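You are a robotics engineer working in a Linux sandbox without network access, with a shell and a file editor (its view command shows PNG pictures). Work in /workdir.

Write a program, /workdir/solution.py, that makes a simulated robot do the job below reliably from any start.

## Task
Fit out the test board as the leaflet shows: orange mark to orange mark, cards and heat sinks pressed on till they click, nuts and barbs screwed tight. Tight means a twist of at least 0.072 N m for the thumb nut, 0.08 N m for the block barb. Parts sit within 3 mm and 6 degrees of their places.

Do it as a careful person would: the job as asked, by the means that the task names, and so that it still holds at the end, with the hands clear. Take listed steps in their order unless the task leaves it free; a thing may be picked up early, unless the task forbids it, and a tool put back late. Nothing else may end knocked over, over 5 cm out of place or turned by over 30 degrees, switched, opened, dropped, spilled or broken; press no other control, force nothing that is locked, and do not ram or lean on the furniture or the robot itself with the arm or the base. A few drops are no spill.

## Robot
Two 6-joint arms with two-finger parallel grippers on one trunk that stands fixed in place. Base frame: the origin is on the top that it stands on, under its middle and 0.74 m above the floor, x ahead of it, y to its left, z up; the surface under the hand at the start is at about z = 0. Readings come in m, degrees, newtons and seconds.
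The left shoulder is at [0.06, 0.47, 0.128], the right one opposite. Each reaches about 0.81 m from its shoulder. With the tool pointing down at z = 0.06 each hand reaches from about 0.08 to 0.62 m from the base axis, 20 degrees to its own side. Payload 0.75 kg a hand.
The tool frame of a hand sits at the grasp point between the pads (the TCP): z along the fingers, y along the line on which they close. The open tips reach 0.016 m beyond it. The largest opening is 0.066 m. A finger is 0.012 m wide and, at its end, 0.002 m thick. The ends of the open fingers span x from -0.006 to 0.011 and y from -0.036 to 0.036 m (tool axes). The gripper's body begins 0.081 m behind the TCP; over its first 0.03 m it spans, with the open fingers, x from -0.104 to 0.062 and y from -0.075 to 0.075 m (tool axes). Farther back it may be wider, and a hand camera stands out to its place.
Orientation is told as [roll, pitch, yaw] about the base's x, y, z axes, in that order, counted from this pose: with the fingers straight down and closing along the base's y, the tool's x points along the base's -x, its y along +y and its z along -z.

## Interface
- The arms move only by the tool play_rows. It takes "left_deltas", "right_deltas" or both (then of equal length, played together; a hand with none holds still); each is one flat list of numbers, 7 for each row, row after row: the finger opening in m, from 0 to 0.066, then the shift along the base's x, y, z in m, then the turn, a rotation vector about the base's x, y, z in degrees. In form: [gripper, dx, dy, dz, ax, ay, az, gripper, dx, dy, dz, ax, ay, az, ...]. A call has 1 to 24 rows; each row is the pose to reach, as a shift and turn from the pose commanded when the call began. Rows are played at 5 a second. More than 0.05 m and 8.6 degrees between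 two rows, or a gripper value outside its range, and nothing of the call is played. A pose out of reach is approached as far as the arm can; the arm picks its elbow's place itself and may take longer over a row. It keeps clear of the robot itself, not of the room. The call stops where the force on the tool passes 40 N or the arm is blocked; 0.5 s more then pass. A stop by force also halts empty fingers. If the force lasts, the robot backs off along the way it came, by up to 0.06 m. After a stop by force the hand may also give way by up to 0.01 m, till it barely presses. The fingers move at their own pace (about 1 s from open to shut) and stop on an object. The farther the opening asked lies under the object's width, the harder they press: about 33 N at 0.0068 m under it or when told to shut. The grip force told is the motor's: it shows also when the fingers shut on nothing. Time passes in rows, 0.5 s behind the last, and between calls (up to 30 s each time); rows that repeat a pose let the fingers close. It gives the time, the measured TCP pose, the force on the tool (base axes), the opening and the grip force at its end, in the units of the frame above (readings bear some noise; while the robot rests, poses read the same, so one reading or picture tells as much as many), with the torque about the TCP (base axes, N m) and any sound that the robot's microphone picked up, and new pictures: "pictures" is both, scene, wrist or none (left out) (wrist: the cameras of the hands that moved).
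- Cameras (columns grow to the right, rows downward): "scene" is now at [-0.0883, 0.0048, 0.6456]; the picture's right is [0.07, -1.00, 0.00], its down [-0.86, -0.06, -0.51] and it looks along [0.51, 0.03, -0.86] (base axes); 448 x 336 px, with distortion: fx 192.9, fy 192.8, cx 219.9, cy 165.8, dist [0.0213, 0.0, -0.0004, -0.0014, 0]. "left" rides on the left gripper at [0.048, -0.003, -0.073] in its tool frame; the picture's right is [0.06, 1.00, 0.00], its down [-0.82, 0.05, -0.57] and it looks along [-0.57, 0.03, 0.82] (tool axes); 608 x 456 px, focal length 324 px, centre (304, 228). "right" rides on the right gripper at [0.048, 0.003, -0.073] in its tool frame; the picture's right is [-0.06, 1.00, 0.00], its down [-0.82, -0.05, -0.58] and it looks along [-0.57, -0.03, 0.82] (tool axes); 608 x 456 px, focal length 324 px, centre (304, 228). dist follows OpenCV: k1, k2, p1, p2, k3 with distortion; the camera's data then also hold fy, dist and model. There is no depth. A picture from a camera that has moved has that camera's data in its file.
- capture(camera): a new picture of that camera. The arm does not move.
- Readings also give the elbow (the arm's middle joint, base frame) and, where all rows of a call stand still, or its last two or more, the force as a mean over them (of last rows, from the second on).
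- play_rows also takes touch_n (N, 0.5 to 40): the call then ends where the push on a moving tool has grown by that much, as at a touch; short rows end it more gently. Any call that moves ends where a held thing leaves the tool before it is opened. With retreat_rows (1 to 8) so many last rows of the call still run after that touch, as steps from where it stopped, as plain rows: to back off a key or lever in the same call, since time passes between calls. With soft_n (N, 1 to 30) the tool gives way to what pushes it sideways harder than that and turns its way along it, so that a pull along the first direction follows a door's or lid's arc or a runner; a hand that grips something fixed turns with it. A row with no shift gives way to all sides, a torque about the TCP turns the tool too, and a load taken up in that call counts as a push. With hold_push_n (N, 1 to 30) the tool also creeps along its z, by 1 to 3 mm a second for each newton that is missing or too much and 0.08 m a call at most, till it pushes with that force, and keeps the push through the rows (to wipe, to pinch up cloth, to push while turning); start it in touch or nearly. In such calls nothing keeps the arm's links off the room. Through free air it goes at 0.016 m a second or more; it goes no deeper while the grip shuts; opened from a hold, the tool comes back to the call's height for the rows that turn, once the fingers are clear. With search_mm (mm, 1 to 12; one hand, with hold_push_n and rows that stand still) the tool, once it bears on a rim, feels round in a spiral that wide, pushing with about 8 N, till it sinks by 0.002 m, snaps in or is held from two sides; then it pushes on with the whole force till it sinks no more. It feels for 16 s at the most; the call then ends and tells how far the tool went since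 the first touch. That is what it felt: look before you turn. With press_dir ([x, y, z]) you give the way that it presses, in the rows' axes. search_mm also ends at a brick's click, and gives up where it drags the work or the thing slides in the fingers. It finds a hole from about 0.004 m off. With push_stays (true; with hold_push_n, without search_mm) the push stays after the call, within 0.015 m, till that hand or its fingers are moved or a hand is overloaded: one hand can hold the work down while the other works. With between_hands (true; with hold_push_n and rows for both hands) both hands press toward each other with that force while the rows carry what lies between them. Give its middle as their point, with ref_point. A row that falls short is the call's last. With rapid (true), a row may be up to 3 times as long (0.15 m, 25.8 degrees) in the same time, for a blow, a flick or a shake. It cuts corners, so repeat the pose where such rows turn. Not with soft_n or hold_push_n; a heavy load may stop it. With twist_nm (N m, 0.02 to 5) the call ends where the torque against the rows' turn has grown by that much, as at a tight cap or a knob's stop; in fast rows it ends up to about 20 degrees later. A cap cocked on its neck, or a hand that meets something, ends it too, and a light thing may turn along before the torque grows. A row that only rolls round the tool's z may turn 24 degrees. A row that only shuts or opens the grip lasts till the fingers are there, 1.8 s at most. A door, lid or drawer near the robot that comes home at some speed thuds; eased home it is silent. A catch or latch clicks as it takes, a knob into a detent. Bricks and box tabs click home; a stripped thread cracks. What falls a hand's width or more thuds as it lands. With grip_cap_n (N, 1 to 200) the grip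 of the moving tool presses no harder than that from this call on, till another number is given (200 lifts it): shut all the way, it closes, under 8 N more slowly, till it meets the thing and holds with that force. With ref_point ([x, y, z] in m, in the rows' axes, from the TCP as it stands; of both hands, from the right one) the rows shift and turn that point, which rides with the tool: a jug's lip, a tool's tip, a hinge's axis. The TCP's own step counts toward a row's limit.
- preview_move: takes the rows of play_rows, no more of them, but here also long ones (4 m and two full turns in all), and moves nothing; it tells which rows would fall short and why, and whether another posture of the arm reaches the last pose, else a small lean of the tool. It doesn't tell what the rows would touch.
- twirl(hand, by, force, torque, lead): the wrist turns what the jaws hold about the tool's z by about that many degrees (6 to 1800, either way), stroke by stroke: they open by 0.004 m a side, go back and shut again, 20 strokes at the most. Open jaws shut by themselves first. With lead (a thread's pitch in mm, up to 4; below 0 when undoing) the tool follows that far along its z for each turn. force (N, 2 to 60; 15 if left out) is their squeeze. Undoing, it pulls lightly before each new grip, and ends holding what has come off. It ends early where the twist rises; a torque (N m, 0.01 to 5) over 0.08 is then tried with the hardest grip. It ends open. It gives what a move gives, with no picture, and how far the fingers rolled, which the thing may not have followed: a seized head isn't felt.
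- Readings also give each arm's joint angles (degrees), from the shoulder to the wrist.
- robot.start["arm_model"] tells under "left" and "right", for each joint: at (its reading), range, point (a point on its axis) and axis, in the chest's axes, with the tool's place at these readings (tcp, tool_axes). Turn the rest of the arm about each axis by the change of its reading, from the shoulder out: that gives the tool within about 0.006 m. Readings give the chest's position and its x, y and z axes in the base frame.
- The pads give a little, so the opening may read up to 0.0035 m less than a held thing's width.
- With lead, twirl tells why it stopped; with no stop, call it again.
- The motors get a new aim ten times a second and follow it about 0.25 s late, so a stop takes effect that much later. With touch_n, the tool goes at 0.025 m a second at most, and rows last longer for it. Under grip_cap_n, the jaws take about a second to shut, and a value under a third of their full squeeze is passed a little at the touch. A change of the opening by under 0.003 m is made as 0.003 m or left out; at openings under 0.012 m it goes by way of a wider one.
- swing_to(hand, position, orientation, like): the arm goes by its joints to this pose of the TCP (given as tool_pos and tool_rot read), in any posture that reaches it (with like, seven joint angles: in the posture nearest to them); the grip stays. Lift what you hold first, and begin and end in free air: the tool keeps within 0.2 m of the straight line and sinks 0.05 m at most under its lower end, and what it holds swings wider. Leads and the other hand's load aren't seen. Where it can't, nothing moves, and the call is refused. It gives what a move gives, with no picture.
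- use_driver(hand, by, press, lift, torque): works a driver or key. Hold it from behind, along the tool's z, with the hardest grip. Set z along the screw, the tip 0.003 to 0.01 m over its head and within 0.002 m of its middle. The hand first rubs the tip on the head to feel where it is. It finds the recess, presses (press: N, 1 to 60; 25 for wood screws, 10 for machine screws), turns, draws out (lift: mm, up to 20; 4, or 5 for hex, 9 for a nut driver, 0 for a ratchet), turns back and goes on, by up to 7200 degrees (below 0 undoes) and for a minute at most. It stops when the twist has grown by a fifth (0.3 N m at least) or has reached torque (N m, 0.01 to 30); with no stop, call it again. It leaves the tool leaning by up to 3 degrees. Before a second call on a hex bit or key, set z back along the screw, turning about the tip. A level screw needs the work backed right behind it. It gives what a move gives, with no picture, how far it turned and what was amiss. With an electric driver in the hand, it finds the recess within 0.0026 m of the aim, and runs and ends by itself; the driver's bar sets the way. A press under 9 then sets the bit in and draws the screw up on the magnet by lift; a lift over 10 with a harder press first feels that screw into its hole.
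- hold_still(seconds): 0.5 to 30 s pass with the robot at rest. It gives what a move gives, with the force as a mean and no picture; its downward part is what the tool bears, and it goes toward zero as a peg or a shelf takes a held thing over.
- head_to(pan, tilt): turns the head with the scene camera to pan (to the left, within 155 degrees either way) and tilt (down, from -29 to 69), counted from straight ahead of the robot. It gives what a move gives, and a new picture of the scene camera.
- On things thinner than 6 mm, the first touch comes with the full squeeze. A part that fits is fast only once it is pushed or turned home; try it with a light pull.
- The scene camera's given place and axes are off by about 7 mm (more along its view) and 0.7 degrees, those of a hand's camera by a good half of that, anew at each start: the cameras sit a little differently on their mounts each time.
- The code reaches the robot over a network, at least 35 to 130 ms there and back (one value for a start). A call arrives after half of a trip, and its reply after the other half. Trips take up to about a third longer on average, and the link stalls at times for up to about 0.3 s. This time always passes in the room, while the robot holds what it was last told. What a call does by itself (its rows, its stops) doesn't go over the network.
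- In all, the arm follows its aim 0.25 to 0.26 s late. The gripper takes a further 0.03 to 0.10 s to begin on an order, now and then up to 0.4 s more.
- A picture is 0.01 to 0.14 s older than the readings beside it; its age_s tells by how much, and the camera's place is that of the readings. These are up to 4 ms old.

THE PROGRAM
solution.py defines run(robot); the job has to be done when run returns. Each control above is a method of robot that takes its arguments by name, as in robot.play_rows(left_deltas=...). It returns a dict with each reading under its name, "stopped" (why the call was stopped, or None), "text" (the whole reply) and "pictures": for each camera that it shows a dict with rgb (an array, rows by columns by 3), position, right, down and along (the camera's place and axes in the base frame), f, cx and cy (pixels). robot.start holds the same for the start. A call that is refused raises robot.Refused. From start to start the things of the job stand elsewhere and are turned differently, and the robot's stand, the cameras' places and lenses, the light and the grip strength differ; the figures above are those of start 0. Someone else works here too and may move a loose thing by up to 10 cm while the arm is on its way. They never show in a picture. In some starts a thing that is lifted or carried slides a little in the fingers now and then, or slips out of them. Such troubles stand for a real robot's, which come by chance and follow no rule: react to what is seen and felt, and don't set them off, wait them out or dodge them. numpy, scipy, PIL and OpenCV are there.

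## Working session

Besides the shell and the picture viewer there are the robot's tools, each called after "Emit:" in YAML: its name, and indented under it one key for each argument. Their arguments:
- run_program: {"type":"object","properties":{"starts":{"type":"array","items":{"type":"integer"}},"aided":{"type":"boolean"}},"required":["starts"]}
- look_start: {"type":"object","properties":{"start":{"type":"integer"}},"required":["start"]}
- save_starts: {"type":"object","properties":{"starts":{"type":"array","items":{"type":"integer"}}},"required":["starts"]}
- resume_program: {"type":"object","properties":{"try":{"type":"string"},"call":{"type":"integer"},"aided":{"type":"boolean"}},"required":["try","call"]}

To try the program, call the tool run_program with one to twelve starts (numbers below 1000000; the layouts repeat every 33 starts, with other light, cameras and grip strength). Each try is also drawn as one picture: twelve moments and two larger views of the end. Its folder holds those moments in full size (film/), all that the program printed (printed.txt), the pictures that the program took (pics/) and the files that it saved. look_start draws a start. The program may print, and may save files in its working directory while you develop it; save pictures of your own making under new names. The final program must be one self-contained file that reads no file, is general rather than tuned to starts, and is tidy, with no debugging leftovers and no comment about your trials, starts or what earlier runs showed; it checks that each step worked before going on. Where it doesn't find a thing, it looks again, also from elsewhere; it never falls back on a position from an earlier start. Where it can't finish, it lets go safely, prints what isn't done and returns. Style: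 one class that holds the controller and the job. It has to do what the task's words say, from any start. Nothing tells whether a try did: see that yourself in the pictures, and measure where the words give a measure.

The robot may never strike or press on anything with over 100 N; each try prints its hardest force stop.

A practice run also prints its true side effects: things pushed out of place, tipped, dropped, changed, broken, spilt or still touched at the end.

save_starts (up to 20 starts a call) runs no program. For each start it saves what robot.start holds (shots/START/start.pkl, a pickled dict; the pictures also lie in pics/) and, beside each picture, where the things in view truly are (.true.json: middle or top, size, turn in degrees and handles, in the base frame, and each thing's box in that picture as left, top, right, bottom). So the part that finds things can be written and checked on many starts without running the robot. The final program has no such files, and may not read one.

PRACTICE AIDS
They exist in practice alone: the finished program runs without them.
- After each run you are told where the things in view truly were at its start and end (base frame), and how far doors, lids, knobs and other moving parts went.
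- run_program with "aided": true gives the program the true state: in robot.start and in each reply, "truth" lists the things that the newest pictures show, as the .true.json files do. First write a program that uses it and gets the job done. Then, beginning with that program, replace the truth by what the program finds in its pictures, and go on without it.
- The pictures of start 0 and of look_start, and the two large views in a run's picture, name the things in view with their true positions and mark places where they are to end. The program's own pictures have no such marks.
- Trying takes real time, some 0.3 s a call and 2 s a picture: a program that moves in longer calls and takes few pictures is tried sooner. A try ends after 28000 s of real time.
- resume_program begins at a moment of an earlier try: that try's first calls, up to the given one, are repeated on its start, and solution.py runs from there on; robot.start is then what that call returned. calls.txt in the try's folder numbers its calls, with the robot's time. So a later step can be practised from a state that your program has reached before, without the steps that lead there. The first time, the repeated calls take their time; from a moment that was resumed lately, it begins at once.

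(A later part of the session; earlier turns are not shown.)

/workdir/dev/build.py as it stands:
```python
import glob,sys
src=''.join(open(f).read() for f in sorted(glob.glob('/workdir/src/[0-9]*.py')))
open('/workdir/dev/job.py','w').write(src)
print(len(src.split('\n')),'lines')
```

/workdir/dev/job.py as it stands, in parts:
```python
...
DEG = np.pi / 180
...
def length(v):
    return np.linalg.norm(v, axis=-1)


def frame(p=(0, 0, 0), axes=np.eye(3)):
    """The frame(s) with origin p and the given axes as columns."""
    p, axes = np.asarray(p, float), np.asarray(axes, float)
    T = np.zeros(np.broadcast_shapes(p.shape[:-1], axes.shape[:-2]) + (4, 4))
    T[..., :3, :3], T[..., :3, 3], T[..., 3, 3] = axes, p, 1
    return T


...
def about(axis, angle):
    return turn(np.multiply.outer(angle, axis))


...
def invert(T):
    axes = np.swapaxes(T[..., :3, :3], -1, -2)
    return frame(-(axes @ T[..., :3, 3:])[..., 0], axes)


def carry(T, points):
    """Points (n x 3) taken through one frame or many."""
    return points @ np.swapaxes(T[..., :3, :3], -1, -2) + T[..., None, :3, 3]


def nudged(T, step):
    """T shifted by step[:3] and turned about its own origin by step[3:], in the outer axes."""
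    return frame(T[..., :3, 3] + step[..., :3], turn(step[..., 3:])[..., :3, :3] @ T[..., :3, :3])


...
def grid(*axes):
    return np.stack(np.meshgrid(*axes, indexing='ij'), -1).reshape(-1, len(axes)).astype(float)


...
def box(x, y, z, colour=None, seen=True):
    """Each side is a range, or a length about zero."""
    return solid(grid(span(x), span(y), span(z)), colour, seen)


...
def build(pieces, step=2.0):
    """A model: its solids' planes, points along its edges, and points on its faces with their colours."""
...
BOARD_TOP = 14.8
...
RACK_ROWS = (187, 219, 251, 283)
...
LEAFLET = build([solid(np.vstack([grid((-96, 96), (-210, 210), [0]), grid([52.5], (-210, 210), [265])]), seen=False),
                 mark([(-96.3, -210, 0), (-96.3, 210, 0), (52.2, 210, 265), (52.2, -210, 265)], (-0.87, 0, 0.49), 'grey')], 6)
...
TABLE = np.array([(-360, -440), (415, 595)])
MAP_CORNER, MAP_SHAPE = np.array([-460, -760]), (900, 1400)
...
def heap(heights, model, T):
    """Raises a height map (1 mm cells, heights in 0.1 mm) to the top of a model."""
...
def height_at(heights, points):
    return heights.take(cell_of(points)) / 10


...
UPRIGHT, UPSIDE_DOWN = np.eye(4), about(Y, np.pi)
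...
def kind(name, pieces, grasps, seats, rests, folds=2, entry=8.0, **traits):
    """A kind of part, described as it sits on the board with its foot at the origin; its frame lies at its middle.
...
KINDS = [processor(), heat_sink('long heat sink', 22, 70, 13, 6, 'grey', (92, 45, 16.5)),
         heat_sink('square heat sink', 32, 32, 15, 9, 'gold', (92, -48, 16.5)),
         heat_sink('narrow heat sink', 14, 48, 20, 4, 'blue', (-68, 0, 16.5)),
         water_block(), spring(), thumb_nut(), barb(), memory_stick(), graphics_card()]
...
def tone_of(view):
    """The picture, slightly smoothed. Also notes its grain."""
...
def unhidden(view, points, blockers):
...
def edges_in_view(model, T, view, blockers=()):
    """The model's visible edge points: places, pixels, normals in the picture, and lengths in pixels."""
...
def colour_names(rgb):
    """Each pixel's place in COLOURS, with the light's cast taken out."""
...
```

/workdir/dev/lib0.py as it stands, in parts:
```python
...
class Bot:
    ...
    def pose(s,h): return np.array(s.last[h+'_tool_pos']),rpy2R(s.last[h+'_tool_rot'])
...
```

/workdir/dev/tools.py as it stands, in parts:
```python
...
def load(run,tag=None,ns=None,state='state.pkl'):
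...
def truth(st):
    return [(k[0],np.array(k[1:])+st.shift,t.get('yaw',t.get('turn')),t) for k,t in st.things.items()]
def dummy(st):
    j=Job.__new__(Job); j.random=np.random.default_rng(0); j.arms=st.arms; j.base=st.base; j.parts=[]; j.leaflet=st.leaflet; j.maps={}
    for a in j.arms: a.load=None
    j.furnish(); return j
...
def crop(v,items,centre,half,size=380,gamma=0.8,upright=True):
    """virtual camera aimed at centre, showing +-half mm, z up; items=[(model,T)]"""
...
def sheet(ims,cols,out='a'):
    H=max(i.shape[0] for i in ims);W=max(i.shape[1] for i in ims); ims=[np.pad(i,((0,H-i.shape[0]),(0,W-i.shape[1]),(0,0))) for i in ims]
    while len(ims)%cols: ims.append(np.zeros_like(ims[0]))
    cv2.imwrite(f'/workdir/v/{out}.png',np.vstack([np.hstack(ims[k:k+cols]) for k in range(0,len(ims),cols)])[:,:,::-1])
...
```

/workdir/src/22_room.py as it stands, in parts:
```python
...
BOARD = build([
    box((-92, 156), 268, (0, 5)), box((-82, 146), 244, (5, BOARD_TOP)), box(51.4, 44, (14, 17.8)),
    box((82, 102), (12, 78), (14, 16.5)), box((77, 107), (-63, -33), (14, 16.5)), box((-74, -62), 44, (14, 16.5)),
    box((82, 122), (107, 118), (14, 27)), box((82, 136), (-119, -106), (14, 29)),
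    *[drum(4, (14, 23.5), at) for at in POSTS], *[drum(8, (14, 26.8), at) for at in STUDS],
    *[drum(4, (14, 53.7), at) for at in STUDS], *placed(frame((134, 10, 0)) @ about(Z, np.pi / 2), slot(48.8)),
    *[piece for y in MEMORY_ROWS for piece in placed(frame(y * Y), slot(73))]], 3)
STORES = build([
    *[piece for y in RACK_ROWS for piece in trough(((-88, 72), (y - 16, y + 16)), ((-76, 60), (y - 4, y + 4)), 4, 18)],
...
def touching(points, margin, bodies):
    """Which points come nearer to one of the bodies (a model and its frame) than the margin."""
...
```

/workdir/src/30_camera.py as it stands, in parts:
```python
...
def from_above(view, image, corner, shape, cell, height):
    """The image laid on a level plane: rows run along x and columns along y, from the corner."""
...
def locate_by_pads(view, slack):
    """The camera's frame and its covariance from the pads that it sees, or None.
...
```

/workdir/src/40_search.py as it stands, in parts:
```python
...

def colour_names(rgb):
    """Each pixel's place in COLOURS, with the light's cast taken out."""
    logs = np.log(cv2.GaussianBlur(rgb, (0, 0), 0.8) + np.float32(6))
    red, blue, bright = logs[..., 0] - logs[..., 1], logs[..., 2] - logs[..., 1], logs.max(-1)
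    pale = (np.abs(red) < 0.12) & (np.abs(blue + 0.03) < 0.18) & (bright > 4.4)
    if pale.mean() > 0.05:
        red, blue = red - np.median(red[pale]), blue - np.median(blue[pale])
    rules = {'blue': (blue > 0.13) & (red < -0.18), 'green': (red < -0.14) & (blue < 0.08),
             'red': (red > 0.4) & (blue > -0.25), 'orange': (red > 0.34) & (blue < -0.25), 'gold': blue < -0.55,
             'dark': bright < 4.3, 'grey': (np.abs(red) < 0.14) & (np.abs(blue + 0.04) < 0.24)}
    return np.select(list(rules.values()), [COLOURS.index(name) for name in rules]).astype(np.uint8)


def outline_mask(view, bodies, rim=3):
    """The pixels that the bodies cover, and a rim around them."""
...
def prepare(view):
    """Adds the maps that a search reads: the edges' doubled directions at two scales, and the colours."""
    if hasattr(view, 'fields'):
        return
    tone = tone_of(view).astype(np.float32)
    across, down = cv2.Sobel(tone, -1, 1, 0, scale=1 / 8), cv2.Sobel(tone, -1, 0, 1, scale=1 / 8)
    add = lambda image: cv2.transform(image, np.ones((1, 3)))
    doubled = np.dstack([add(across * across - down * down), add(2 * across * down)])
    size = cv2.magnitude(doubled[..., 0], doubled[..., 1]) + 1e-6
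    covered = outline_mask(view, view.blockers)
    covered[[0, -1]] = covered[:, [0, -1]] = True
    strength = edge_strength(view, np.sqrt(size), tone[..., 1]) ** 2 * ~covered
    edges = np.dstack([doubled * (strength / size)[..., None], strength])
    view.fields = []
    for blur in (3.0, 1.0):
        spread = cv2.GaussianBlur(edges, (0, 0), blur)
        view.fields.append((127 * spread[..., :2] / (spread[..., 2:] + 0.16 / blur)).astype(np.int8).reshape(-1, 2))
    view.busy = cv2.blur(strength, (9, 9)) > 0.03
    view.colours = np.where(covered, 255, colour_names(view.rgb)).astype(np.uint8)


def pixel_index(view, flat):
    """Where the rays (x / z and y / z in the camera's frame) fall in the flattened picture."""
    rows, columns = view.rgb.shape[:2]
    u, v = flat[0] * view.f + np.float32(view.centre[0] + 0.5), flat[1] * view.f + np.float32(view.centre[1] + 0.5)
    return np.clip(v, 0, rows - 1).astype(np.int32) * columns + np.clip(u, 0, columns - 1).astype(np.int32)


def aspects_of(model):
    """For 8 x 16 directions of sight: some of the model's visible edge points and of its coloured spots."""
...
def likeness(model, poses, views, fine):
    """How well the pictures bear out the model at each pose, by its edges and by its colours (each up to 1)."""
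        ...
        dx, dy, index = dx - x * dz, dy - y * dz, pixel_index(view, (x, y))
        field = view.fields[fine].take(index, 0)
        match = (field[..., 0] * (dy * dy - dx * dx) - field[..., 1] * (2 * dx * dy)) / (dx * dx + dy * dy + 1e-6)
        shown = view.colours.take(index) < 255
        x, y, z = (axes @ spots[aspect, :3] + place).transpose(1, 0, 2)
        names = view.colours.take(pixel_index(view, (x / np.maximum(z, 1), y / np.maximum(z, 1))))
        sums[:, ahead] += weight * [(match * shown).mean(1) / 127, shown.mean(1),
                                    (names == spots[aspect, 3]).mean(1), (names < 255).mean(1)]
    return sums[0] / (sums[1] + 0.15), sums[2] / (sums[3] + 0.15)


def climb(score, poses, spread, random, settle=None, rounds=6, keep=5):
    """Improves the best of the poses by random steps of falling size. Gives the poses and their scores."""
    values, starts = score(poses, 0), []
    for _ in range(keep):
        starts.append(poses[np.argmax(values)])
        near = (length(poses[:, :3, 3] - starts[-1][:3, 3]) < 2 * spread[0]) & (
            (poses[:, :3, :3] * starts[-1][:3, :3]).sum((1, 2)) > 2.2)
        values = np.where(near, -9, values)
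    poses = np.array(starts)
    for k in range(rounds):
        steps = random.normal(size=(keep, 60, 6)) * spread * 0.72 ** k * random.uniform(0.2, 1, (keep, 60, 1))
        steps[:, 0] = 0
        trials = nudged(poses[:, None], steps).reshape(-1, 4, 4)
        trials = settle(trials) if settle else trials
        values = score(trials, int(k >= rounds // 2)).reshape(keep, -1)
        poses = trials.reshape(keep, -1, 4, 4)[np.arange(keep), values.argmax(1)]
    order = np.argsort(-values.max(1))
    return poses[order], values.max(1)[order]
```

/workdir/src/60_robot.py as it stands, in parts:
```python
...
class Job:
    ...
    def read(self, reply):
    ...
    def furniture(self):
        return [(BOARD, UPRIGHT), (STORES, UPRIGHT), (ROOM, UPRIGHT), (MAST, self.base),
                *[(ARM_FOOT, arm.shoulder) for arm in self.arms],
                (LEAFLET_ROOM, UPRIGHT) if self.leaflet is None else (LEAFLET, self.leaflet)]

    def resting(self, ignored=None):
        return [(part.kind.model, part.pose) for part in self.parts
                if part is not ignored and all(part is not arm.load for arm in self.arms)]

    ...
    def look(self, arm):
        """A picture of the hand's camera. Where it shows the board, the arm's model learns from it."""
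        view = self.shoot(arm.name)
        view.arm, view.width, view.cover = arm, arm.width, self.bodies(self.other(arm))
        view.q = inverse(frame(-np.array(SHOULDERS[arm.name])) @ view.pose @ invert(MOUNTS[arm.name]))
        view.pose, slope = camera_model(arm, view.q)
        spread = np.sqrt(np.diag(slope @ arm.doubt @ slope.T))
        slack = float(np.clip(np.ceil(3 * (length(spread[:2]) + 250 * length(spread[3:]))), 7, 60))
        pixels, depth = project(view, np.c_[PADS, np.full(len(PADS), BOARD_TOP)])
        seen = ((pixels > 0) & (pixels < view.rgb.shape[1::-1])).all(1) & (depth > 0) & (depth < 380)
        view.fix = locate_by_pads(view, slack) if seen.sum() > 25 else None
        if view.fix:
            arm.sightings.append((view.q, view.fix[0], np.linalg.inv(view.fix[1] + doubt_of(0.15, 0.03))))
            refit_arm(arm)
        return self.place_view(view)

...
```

```bash
cd /workdir && python3 - <<'E'
s=open('src/60_robot.py').read()
s=s.replace('''        view.fix = locate_by_pads(view, slack) if seen.sum() > 25 else None
        if view.fix:
''','''        view.fix, guess = None, view.pose
        for _ in range(0 if seen.sum() < 25 else 1 if slack < 12 else 7):
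            view.fix = view.fix or locate_by_pads(view, slack)
            view.pose = nudged(guess, slope @ np.linalg.cholesky(arm.doubt) @ self.random.normal(size=23))
        if view.fix:
''')
open('src/60_robot.py','w').write(s)
E
cat > src/70_find.py <<'E'

    # -------------------------------------------------------------------------- finding the parts

    def find_leaflet(self, views):
        seeds = grid(np.arange(300, 345, 5), np.arange(-80, 105, 5), np.radians([-4, -2, 0, 2, 4]))
        poses, values = climb(lambda poses, fine: likeness(LEAFLET, poses, views, fine)[0],
                              frame(seeds * (1, 1, 0)) @ about(Z, seeds[:, 2]), (3, 3, 0, 0, 0, DEG), self.random)
        if values[0] > 0.33:
            self.leaflet = poses[0]

    def ground(self, ignored=None):
        """The height map of what a part can lie on."""
        heights = np.zeros(MAP_SHAPE, np.int16)
        for model, T in self.furniture()[:-1 if self.leaflet is None else None] + self.resting(ignored):
            heap(heights, model, T)
        return heights

    def candidates(self, kind, views, spots, ground, count, known=()):
        """The poses near the spots at which the pictures look most like a part of that kind, and their scores."""
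        model, poses = kind.model, [np.reshape(known, (-1, 4, 4))]
        colours = np.bincount(model.skin[:, 6].astype(int), minlength=256) > 0.08 * len(model.skin)
        colours[0] = False
        turns = round(2 * np.pi * kind.radius / 7) + 8
        for rest in kind.rests:
            middles = np.c_[spots, height_at(ground, spots) - carry(rest, model.corners)[:, 2].min()]
            likely = middles[(middles[:, 2] < 65) & (promise(views, middles, colours, kind.radius) > 0.3)]
            folds = kind.folds if abs(rest[2, 2]) > 0.9 else 1
            yaws = np.linspace(0, 2 * np.pi / folds, turns // folds, endpoint=False) if folds else [0]
            poses.append(dropped(kind, (frame(likely)[:, None] @ about(Z, yaws) @ rest).reshape(-1, 4, 4), ground))
        poses = np.vstack(poses)
        if not len(poses):
            return [], []

        def score(poses, fine):
            edges, tints = likeness(model, poses, views, fine)
            return edges + 0.5 * tints

        sway = min(8 / kind.radius, 0.25)
        poses, _ = climb(score, poses, (3.5, 3.5, 1.5, sway / 2, sway / 2, sway), self.random, keep=3 * count + 3)
        return climb(score, poses, (1.5, 1.5, 1.5, sway / 2, sway / 2, sway / 2), self.random, keep=len(poses))
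E
cat >> src/40_search.py <<'E'


def promise(views, points, colours, radius):
    """From 0 to 1: how much the pictures show edges, and one of the colours, around the points."""
    sums = np.zeros((3, len(points)))
    for view in views:
        local = carry(invert(view.pose), points)
        ahead = (np.abs(local[:, :2]) < local[:, 2:] * (0.94, 0.7)).all(1) & (length(local) < 480)
        if ahead.any():
            prepare(view)
            size, index = 2 * int(0.4 * radius) + 1, pixel_index(view, (local[ahead, :2] / local[ahead, 2:]).T)
            busy = cv2.dilate(view.busy.astype(np.uint8), np.ones((size, size), np.uint8))
            tinted = cv2.blur(colours[view.colours].astype(np.float32), (size, size))
            sums[:, ahead] += (view.colours.take(index) < 255) * [busy.take(index), tinted.take(index), np.ones(len(index))]
    return np.minimum(sums[0] - 0.3 * sums[2], sums[1]) / (sums[2] + 0.3)


def dropped(kind, poses, ground):
    """The poses, raised or lowered till the part rests on the ground."""
    poses, points = poses.copy(), np.float32(kind.outline[::len(kind.outline) // 60 + 1])
    for part in np.array_split(poses, len(poses) // 4000 + 1):
        places = carry(np.float32(part), points)
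        part[:, 2, 3] += (height_at(ground, places) - places[..., 2]).max(1)
    return poses
E
sed -i 's/spread, random, settle=None, rounds=6, keep=5/spread, random, rounds=6, keep=5/; /trials = settle(trials) if settle else trials/d' src/40_search.py
python3 dev/build.py
cat > dev/d4.py <<'E'
import sys; sys.path.insert(0,'/workdir/dev')
from tools import *
for r in sys.argv[1:]:
    V,st=load(r); j=dummy(st); T=truth(st); j.find_leaflet(V); g=j.ground(); print(r)
    t=time.process_time(); [prepare(v) for v in V]; print('prep',time.process_time()-t)
    for k in KINDS:
        t=time.process_time(); step=np.clip(k.radius/5,4,8); spots=grid(*[np.arange(a,b,step) for a,b in TABLE.T])
        known=[]
        if k.name=='memory stick': known=[frame((-8,y,22))@about(Z,a) for y in RACK_ROWS for a in (0,np.pi)]
        if k.name=='graphics card': known=[frame((125,260,36))@about(Z,a) for a in (0,np.pi)]
        P,s=j.candidates(k,V,spots,g,len(k.seats),known)
        out=''
        for p,x in list(zip(P,s))[:len(k.seats)+4]:
            n,c,y,_=min(T,key=lambda t:length(t[1]-p[:3,3])); d=length(c-p[:3,3])
            out+=' %.2f:%s'%(x,'%.0f'%d if n==k.name and d<15 else ('('+n[:6]+')' if d<40 else '(%.0f,%.0f,%.0f)'%tuple(p[:3,3])))
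        print('  %-16s %.1fs'%(k.name,time.process_time()-t),out)
E
python3 dev/d4.py 013_start13 013_start4
```

```text
1389 lines
013_start13
prep 0.09623320099999955
  processor        31.5s  0.93:3 0.83:2 0.77:(-18,55,14) 0.76:(10,47,13) 0.76:(11,47,14)
  long heat sink   23.9s  0.84:(84,136,11) 0.84:(89,135,11) 0.83:(-7,134,9) 0.83:(21,136,12) 0.83:(0,135,12)
  square heat sink 0.5s  0.80:1 0.77:3 0.72:5 0.60:10 0.55:15
  narrow heat sink 0.4s  1.02:1 1.02:1 1.02:0 1.02:1 0.96:2
  water block      20.1s  0.96:1 0.96:1 0.96:1 0.96:1 0.96:1
  mounting spring  13.3s  0.94:2 0.82:(315,-197,174) 0.82:(318,-197,180) 0.81:(334,-195,201) 0.80:(330,-199,201) 0.79:(325,-197,187) 0.75:(thumb ) 0.75:(165,-288,8)
  thumb nut        14.0s  0.96:1 0.96:1 0.92:1 0.89:(water ) 0.85:(mounti) 0.85:(333,-199,197) 0.84:4 0.84:(mounti)
  block barb       0.5s  0.64:(-1,-0,19) 0.61:(5,0,17) 0.60:(8,-1,19) 0.60:(7,-1,20) 0.58:(-5,0,19) 0.57:(square)
  memory stick     46.0s  0.83:(-28,-153,3) 0.83:(-25,-153,2) 0.83:(-26,-153,2) 0.83:(-25,-153,0) 0.82:(-12,-153,2) 0.82:(mounti) 0.79:(mounti) 0.78:(mounti)
  graphics card    5.7s  0.88:2 0.85:1 0.69:8 0.69:11 0.65:6
013_start4
prep 0.14080775300001847
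  processor        33.5s  1.01:1 0.86:3 0.79:6 0.74:(-11,-49,13) 0.72:(-35,-53,15)
  long heat sink   25.3s  1.04:2 1.04:2 1.04:2 1.04:2 1.03:3
  square heat sink 0.6s  0.81:4 0.80:2 0.80:2 0.79:2 0.73:9
  narrow heat sink 0.4s  1.05:1 1.05:2 1.05:1 1.02:2 1.01:4
  water block      24.4s  0.99:1 0.99:1 0.99:0 0.99:1 0.99:2
  mounting spring  16.3s  0.97:1 0.95:3 0.89:(353,284,223) 0.88:(205,-259,8) 0.81:(thumb ) 0.79:(348,284,215) 0.78:(204,-261,6) 0.78:(water )
  thumb nut        18.8s  1.05:1 1.00:1 0.95:1 0.93:1 0.90:(352,284,223) 0.89:2 0.89:(mounti) 0.88:(mounti)
  block barb       0.6s  0.62:(square) 0.62:(square) 0.62:(square) 0.60:(square) 0.58:(square) 0.57:(7,-1,20)
  memory stick     50.0s  0.83:(-4,-153,2) 0.83:(-3,-153,2) 0.83:(-3,-152,1) 0.83:(-11,-153,2) 0.81:(-29,-152,1) 0.79:(-30,-151,-1) 0.78:(-11,-153,3) 0.77:(-3,-153,3)
  graphics card    3.5s  0.97:2 0.82:3 0.65:(-183,457,91) 0.56:(-170,464,95) 0.56:(-167,468,98)
```

```bash
cd /workdir && cat > dev/d5.py <<'E'
import sys; sys.path.insert(0,'/workdir/dev')
from tools import *
PAL=np.array([(255,0,255),(160,160,160),(20,20,20),(0,0,255),(0,200,0),(255,230,0),(255,128,0),(220,0,0)],np.uint8)
ims=[]
for r in ['013_start13','013_start4','013_start20','013_start5','012_start9','013_start30']:
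    V,st=load(r); T=truth(st)
    for name in ('block barb','mounting spring','thumb nut','memory stick'):
        n,c,y,_=[t for t in T if t[0]==name][0]
        W=sorted([v for v in V if unhidden(v,c[None],v.blockers)[0]],key=lambda v:length(v.pose[:3,3]-c))[:2]
        for v in W:
            h=22 if name!='memory stick' else 70
            a=crop(v,[],c,h,110,1.0); w=Record(**vars(v)); w.rgb=PAL[colour_names(v.rgb)]; ims+=[np.vstack([a,crop(w,[],c,h,110,1.0)])]
sheet(ims,16)
E
python3 dev/d5.py
```

```text
(no output)
```

View /workdir/v/a.png

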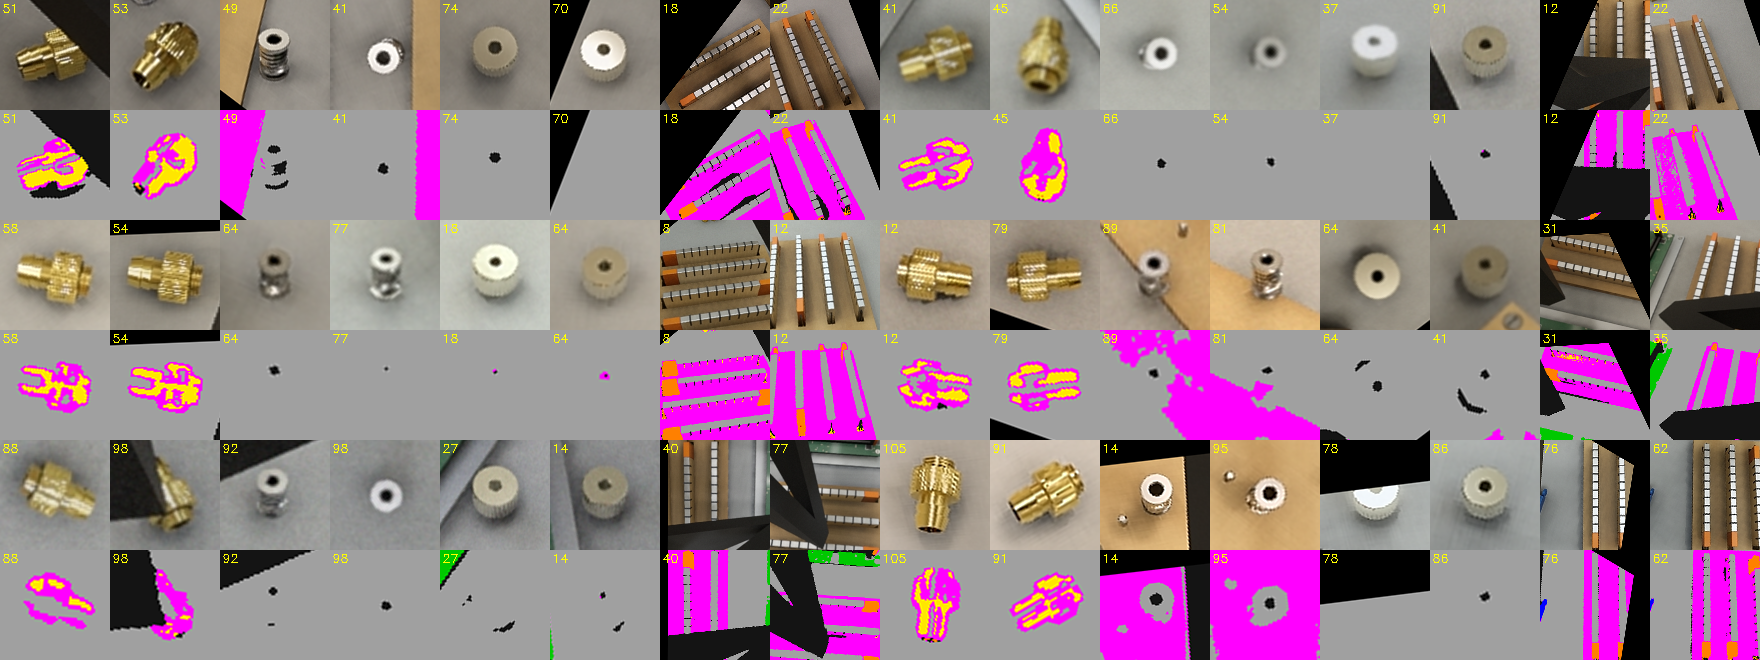

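```bash
cd /workdir && python3 - <<'E'
s=open('src/40_search.py').read()
s=s.replace("'gold': blue < -0.55,","'gold': blue < -0.26,")
s=s[:s.index('def promise(')]
s=s.replace('''    view.busy = cv2.blur(strength, (9, 9)) > 0.03
    view.colours = np.where(covered, 255, colour_names(view.rgb)).astype(np.uint8)
''','''    view.edgy = strength > 0.15
    view.colours = np.where(covered, COVERED, colour_names(view.rgb)).astype(np.uint8)


def masked(view, bodies, lined=(), rim=3):
    """A copy of the view in which a search passes over the bodies, and over the edges of the lined ones."""
    prepare(view)
    lines = np.zeros(view.rgb.shape[:2], np.uint8)
    for model, T in lined:
        columns, rows = edges_in_view(model, T, view)[1].round().astype(int).T
        lines[rows, columns] = 1
    covered = outline_mask(view, bodies, rim) | (cv2.dilate(lines, np.ones((7, 7), np.uint8)) > 0)
    return Record(**{**vars(view), 'colours': np.where(covered, np.uint8(COVERED), view.colours)})
''')
s=s.replace("< 255","< COVERED")
s=s.replace('''def colour_names(rgb):''','''COVERED, CELL, LEVELS = 255, 3, np.arange(3, 70, 8)


def colour_names(rgb):''')
s+='''def edge_volume(views, corner, shape):
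    """For cells at each of the levels over the table: the share of the pictures that show an edge there."""
    sums = np.zeros((len(LEVELS), *shape, 2), np.float32)
    cells = np.c_[corner + CELL * grid(range(shape[0]), range(shape[1])), np.zeros(shape[0] * shape[1])]
    for view in views:
        shown = view.colours < COVERED
        edgy = cv2.dilate(np.uint8(view.edgy & shown), np.ones((7, 7), np.uint8))
        image, eye = np.dstack([edgy * shown, shown]), view.pose[:3, 3]
        near = ((length(cells - eye) < 480) & ((cells - eye) @ view.pose[:3, 2] > 60)).reshape(*shape, 1)
        for level, height in zip(sums, LEVELS[LEVELS < eye[2] - 20]):
            level += near * from_above(view, image, corner, shape, CELL, height)
    return sums[..., 0] / (sums[..., 1] + 0.3)


def dropped(kind, poses, ground):
    """The poses, raised or lowered till the part rests on the ground."""
    poses, points = poses.copy(), np.float32(kind.outline[::len(kind.outline) // 60 + 1])
    for part in np.array_split(poses, len(poses) // 4000 + 1):
        places = carry(np.float32(part), points)
        part[:, 2, 3] += (height_at(ground, places) - places[..., 2]).max(1)
    return poses


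def likely_poses(kind, views, region, ground, most):
    """Resting poses in the region whose upper edges lie where the pictures show edges."""
    shape = tuple((np.ptp(region, axis=0) // CELL).astype(int))
    volume, found = edge_volume(views, region[0], shape), []
    reach = int(kind.radius / CELL) + 2
    volume = np.pad(volume, ((0, 0), (reach, reach), (reach, reach)))
    cells = grid(range(shape[0]), range(shape[1])) * CELL + region[0]
    for rest in kind.rests:
        foot, folds = carry(rest, kind.model.corners)[:, 2].min(), kind.folds if abs(rest[2, 2]) > 0.9 else 1
        aspect = int(np.arccos(0.9999 * rest[2, 2]) * 8 / np.pi) * 16 + int(np.arctan2(*rest[2, 1::-1]) * 7.999 / np.pi + 8)
        points = aspects_of(kind.model)[0][aspect, :3, ::2].T
        turns = (round(2 * np.pi * kind.radius / 6) + 8) // folds if folds else 1
        for T in about(Z, np.arange(turns) * 2 * np.pi / turns / max(folds, 1)) @ rest:
            places = carry(T, points)
            steps = np.c_[np.clip((places[:, 2] - foot) // 8, 0, len(LEVELS) - 1), places[:, :2] / CELL + reach + 0.5]
            share = sum(volume[k, i:i + shape[0], j:j + shape[1]] for k, i, j in steps.astype(int)).ravel() / len(steps)
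            best = np.flatnonzero(share > 0.4)
            best = best[np.argsort(-share[best])[:4 * most // turns]]
            found.append((frame(np.c_[cells[best], 0 * best]) @ T, share[best]))
    poses, shares = (np.concatenate(column) for column in zip(*found))
    poses = dropped(kind, poses[np.argsort(-shares)[:most]], ground)
    return poses[poses[:, 2, 3] < 65]
'''
s=s.replace("def likely_poses(kind, views, region, ground, most):","def likely_poses(kind, volume, corner, ground, most=15000):").replace('''    shape = tuple((np.ptp(region, axis=0) // CELL).astype(int))
    volume, found = edge_volume(views, region[0], shape), []
    reach = int(kind.radius / CELL) + 2
''','''    shape, reach, found = volume.shape[1:], int(kind.radius / CELL) + 2, []
''').replace("* CELL + region[0]","* CELL + corner").replace("Resting poses in the region whose upper edges lie where the pictures show edges.","Resting poses whose upper edges lie where the volume has edges.")
s=s.replace("return sums[0] / (sums[1] + 0.15), sums[2] / (sums[3] + 0.15)","return sums[0] / (sums[1] + 0.3), sums[2] / (sums[3] + 0.3)")
open('src/40_search.py','w').write(s)
s=open('src/70_find.py').read()
s=s[:s.index('    def candidates(')]+'''    def candidates(self, kind, views, poses, count):
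        """The best fits to the pictures that grow out of the poses, each with its score and its kind."""
        def score(poses, fine):
            edges, tints = likeness(kind.model, poses, views, fine)
            return edges + 0.5 * tints

        if not len(poses):
            return []
        sway = min(8 / kind.radius, 0.25)
        poses, _ = climb(score, poses, (3.5, 3.5, 1.5, sway / 2, sway / 2, sway), self.random, keep=count)
        poses, values = climb(score, poses, (1.5, 1.5, 1.5, sway / 2, sway / 2, sway / 2), self.random, keep=count)
        return [Record(kind=kind, pose=pose, score=value) for pose, value in zip(poses, values)]
'''
open('src/70_find.py','w').write(s)
s=open('src/22_room.py').read()
s=s.replace("STORES = build([","PCB = build([box((-82, 146), 244, (13, BOARD_TOP)), *BOARD.pieces[2:]], 200)\nSTORES = build([")
open('src/22_room.py','w').write(s)
E
python3 dev/build.py
cat > dev/d4.py <<'E'
import sys; sys.path.insert(0,'/workdir/dev')
from tools import *
for r in sys.argv[1:]:
    V,st=load(r); j=dummy(st); T=truth(st); j.find_leaflet(V); g=j.ground(); print(r)
    t=time.process_time(); F=j.furniture(); V=[masked(masked(v,F[2:],(),8),[(PCB,UPRIGHT)],F[:2]) for v in V]; print('prep',time.process_time()-t)
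    shape=tuple((np.ptp(TABLE,axis=0)//CELL).astype(int))
    for grp in ([8],[9],[4],[3],[2],[1],[0],[7,6,5]):
        t=time.process_time(); vol=edge_volume(V,TABLE[0],shape); C=[]; n0=0
        if grp==[8]: cv2.imwrite('v/a.png',np.hstack([vol[1],vol[3]])[::-1,::-1]*255)
        for k in [KINDS[i] for i in grp]:
            P=likely_poses(k,vol,TABLE[0],g); n0+=len(P)
            if k.name=='memory stick': P=np.vstack([P,[frame((-8,y,22))@about(Z,a) for y in RACK_ROWS for a in (0,np.pi)]])
            if k.name=='graphics card': P=np.vstack([P,[frame((125,260,36))@about(Z,a) for a in (0,np.pi)]])
            C+=j.candidates(k,V,P,4*len(k.seats)+3)
        out=''; got=[]; cnt={}
        for c in sorted(C,key=lambda c:-c.score):
            k=c.kind; p=c.pose
            if any(touching(carry(p,k.outline),-1,[(o.kind.model,o.pose)]).any() or length(p[:3,3]-o.pose[:3,3])<12 for o in got): continue
            cnt[k.name]=cnt.get(k.name,0)+1; got.append(c); c.ok=cnt[k.name]<=len(k.seats)
            if cnt[k.name]>len(k.seats)+1: continue
            n,cc,y,_=min(T,key=lambda t:length(t[1]-p[:3,3])); d=length(cc-p[:3,3])
            out+=' %s%s%.2f:%s'%('' if c.ok else '~',k.name[0] if len(grp)>1 else '',c.score,'%.0f'%d if n==k.name and d<15 else ('('+n[:6]+')' if d<40 else '(%.0f,%.0f,%.0f)'%tuple(p[:3,3])))
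        V=[masked(v,[(c.kind.model,c.pose) for c in got if c.ok]) for v in V]
        print('  %-16s %5d %.1fs'%(k.name,n0,time.process_time()-t),out)
E
python3 dev/d4.py 013_start13 013_start4
```

```text
1414 lines
013_start13
prep 0.9349535470000001
  memory stick     15000 1.7s  0.69:2 0.65:2 0.60:1 0.59:2 ~0.59:(89,-233,8)
  graphics card    15000 1.3s  0.88:0
  water block      15000 1.2s  0.91:1
  narrow heat sink 15000 1.1s  0.98:0
  square heat sink 15000 1.2s  0.79:1 ~0.62:13
  long heat sink   15000 1.3s  0.92:2 ~0.84:15
  processor        15000 1.2s  0.59:1 ~0.52:(block )
  block barb       45000 2.7s  t0.96:1 t0.94:0 t0.92:1 m0.91:1 m0.86:1 t0.78:(mounti) m0.77:1 b0.77:2 b0.73:(45,245,30) m0.63:(163,348,7) ~b0.57:(thumb )
013_start4
prep 1.120778395000002
  memory stick     15000 1.9s  0.64:2 0.61:3 0.56:2 0.56:(water ) ~0.52:3
  graphics card    15000 1.4s  0.89:2
  water block      14998 1.1s  0.78:2 ~0.49:(narrow)
  narrow heat sink 15000 1.0s  0.97:1
  square heat sink 15000 1.1s  0.86:4 ~0.66:(block )
  long heat sink   15000 1.1s  0.90:3
  processor        15000 1.1s  0.98:1
  block barb       45000 2.8s  t1.00:1 t0.94:1 m0.92:1 m0.91:1 t0.91:1 t0.90:1 m0.87:3 b0.63:7 b0.56:(36,-245,17) ~b0.56:(20,-198,14)[ WARN:0@4.261] global loadsave.cpp:1063 imwrite_ Unsupported depth image for selected encoder is fallbacked to CV_8U.
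```

View /workdir/v/a.png

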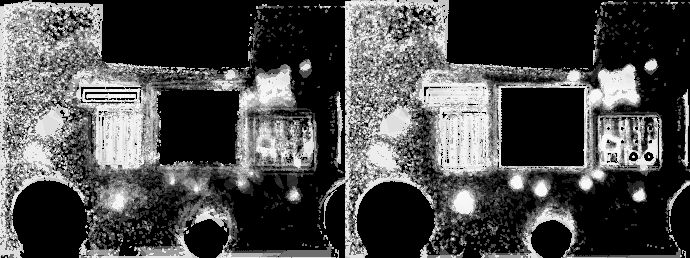

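```bash
cd /workdir && cat > dev/d6.py <<'E'
import sys; sys.path.insert(0,'/workdir/dev')
from tools import *
ims=[]
for r in ['013_start13','013_start4','013_start20','013_start5','012_start9','013_start30','013_start16','013_start3']:
    V,st=load(r)
    for name in ('left','right'):
        out=[]
        for v in [v for v in V if v.arm.name==name][::3]:
            tone=tone_of(v).astype(np.float32); g=np.sqrt((cv2.Sobel(tone,-1,1,0,scale=1/8)**2+cv2.Sobel(tone,-1,0,1,scale=1/8)**2).sum(-1))
            ok=(tone[...,1]>70)&(tone[...,1]<230); out.append('%.2f/%.2f'%(v.grain,np.percentile(g[ok],25)))
        print(r,name,' '.join(out))
E
python3 dev/d6.py
```

```text
013_start13 left 0.93/1.36 1.16/1.29 1.48/1.57 1.13/1.27 1.15/1.45 0.76/0.92 0.76/0.90 0.76/0.98
013_start13 right 0.76/0.83 1.12/1.02 0.91/0.90 0.60/0.79 0.76/0.68 0.61/0.81
013_start4 left 1.14/1.57 1.39/1.49 1.45/1.61 0.86/1.16 0.95/1.31 1.27/1.47 0.93/1.17
013_start4 right 0.96/1.16 0.86/0.98 1.36/1.24 0.72/0.92 1.34/0.94 0.67/0.85
013_start20 left 1.03/1.56 1.05/1.25 1.08/1.22 0.75/1.02 0.91/0.95 0.99/1.17 0.91/0.97
013_start20 right 1.17/0.90 1.05/1.09 0.99/0.94 0.67/0.83 0.88/0.73 0.68/0.68
013_start5 left 1.03/0.95 1.12/0.98 1.12/1.00 0.75/0.77 0.67/0.68 0.55/0.64 0.71/0.79
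013_start5 right 1.17/1.49 1.35/1.47 1.23/1.69 0.96/1.36 1.03/1.33 1.05/1.45
012_start9 left 1.05/1.12 0.85/0.94 1.22/1.20 0.57/0.75 0.76/0.85 0.63/0.77 0.66/0.79
012_start9 right 1.42/1.66 1.68/1.99 1.41/1.83 1.52/1.79 1.10/1.53 1.30/1.72 1.17/1.68 1.24/1.70
013_start30 left 1.24/1.08 0.81/1.05 1.23/1.13 0.77/0.83 0.59/0.68 0.52/0.64 0.56/0.75 0.48/0.61 0.46/0.61
013_start30 right 0.99/1.02 1.11/0.75 0.68/0.85 0.59/0.71 0.54/0.71 0.70/0.79
013_start16 left 1.18/1.67 1.25/1.58 1.76/1.75 1.25/1.66 0.95/1.20 1.01/1.21 1.06/1.47 0.95/1.17
013_start16 right 0.74/0.87 0.70/0.81 0.88/0.85 0.62/0.68 0.56/0.68 0.94/0.75
013_start3 left 1.34/1.83 1.61/1.81 1.32/1.68 0.92/1.31 1.32/1.40 1.52/1.74 1.14/1.39 1.34/1.62
013_start3 right 1.24/1.47 1.83/1.44 1.32/1.35 0.97/1.24 0.87/1.20 0.71/1.00
```

```bash
cd /workdir && python3 - <<'E'
s=open('src/40_search.py').read()
s=s.replace("    view.edgy = strength > 0.15\n","    view.edgy = length(spread[..., :2]) > 0.15\n")
open('src/40_search.py','w').write(s)
E
python3 dev/build.py; sed -i 's/cv2.imwrite(.v\/a.png.,np.hstack(\[vol\[1\],vol\[3\]\])\[::-1,::-1\]\*255)/ims.append(cv2.cvtColor(np.uint8(vol[1][::-1,::-1]*255),cv2.COLOR_GRAY2RGB)); sheet(ims,4)/; s/^for r in sys.argv/ims=[]\nfor r in sys.argv/' dev/d4.py; python3 dev/d4.py 013_start13 013_start4 013_start20 013_start5 012_start9 013_start30 013_start16 013_start3 | cut -c1-200
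```

```text
1414 lines
013_start13
prep 1.16019819
  memory stick     15000 2.0s  0.71:2 0.66:2 0.63:0 0.61:1 ~0.57:(89,-233,10)
  graphics card    15000 1.6s  0.88:0
  water block      15000 1.3s  0.91:1
  narrow heat sink 15000 1.1s  0.98:1
  square heat sink 15000 1.2s  0.81:3 ~0.59:14
  long heat sink   15000 1.5s  0.92:2 ~0.84:15
  processor        15000 1.2s  0.82:3 ~0.55:(mounti)
  block barb       45000 3.0s  t0.96:1 t0.94:0 t0.92:1 m0.91:1 m0.85:1 t0.78:(mounti) m0.77:1 b0.75:1 m0.66:(thumb ) b0.57:(thumb ) ~b0.52:(-27,-202,11)
013_start4
prep 1.1844215670000011
  memory stick     15000 1.9s  0.71:2 0.58:2 0.58:2 0.55:(water ) ~0.53:(block )
  graphics card    15000 1.5s  0.89:2
  water block      15000 1.2s  0.80:1
  narrow heat sink 15000 1.0s  0.97:1
  square heat sink 15000 1.0s  0.86:4 ~0.66:(block )
  long heat sink   15000 1.1s  0.90:3
  processor        15000 1.2s  0.98:1
  block barb       45000 2.8s  t1.00:1 t0.94:1 m0.92:1 m0.91:1 t0.91:1 t0.90:1 m0.87:3 b0.68:(proces) b0.64:7 ~b0.55:(21,-198,13)
013_start20
prep 0.9484120920000052
  memory stick     15000 2.0s  0.70:1 0.66:(-9,186,23) 0.54:2 0.51:(memory) ~0.49:(water )
  graphics card    14998 1.6s  0.59:(41,140,33)
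  water block      15000 1.3s  0.97:1
  narrow heat sink 15000 0.9s  1.02:1
  square heat sink 15000 0.9s  1.00:1
  long heat sink   15000 1.1s  0.98:1 ~0.89:(183,-242,7)
  processor        15000 1.1s  0.94:1
  block barb       45000 2.3s  t1.01:1 t0.95:1 t0.90:1 t0.90:1 m0.86:1 m0.85:2 b0.77:1 b0.74:1 ~b0.61:(proces)
013_start5
prep 0.8490895010000017
  memory stick     15000 1.4s  0.69:2 0.64:1 0.53:5
  graphics card    15000 1.0s  0.92:(33,430,9)
  water block      15000 1.0s  0.88:1
  narrow heat sink 15000 0.9s  0.95:1
  square heat sink 15000 0.9s  0.85:2
  long heat sink   15000 1.0s  0.97:3
  processor        15000 1.0s  0.93:1
  block barb       45000 2.0s  t0.97:1 m0.93:0 m0.93:0 t0.92:1 m0.91:1 t0.86:2 b0.63:(proces) b0.61:(-49,245,28) ~b0.55:(47,244,28)
012_start9
prep 0.9314687210000017
  memory stick     15000 2.1s  0.69:2 0.66:2 0.64:0 0.58:(106,-225,5) ~0.48:(graphi)
  graphics card    15000 1.6s  0.94:1 ~0.34:(memory)
  water block      15000 1.4s  0.85:1
  narrow heat sink 15000 1.0s  0.84:2
  square heat sink 15000 1.0s  0.78:1 ~0.60:(block )
  long heat sink   15000 1.1s  0.82:4 ~0.70:(85,218,5)
  processor        15000 1.2s  0.98:1
  block barb       45000 3.0s  t0.99:1 t0.98:0 t0.95:1 m0.89:2 m0.88:1 m0.82:1 b0.76:2 b0.65:(memory) m0.65:(165,341,5) ~b0.56:(-55,245,26)
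013_start30
prep 1.0268794520000029
  memory stick     15000 2.0s  0.78:3 0.73:1 0.71:2 0.59:(graphi) ~0.46:(-78,276,24)
  graphics card    15000 1.5s  0.78:1 ~0.35:(memory)
  water block      15000 1.3s  0.90:1
  narrow heat sink 15000 1.0s  0.82:1
  square heat sink 15000 1.0s  0.91:1 ~0.59:(proces)
  long heat sink   15000 1.1s  0.98:2
  processor        15000 1.2s  0.98:1
  block barb       45000 2.8s  t0.97:1 t0.96:1 t0.92:1 m0.88:3 m0.85:1 b0.83:(proces) m0.79:1 t0.78:8 b0.77:1 ~t0.71:(mounti) ~b0.67:(32,277,26)
013_start16
prep 1.1226855059999963
  memory stick     15000 1.8s  0.72:1 0.68:2 0.66:1 0.60:1 ~0.49:(-130,108,3)
  graphics card    15000 1.4s  0.77:(-116,130,12)
  water block      15000 1.1s  0.89:1
  narrow heat sink 15000 0.9s  0.92:2
  square heat sink 15000 1.0s  0.82:2 ~0.52:(long h)
  long heat sink   15000 1.0s  0.96:1
  processor        15000 1.1s  1.04:1
  block barb       45000 2.4s  m0.95:1 t0.92:1 t0.91:1 t0.90:3 m0.88:1 t0.87:1 m0.83:1 b0.78:1 b0.67:(48,187,29) ~b0.60:(-29,-206,13)
013_start3
prep 1.1572718999999978
  memory stick     15000 1.8s  0.64:3 0.61:0 0.58:2 0.49:(water ) ~0.46:(173,239,4)
  graphics card    14977 1.4s  0.59:12 ~0.31:(125,265,35)
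  water block      14994 1.2s  0.70:0 ~0.49:(long h)
  narrow heat sink 15000 1.1s  0.96:0
  square heat sink 15000 1.0s  0.91:1
  long heat sink   15000 1.1s  0.89:11 ~0.85:3
  processor        15000 1.2s  0.77:4
  block barb       45000 2.6s  t0.97:2 m0.91:0 t0.91:1 t0.89:1 t0.84:2 m0.74:2 b0.73:1 m0.69:(thumb ) b0.67:(proces) ~b0.66:1
```

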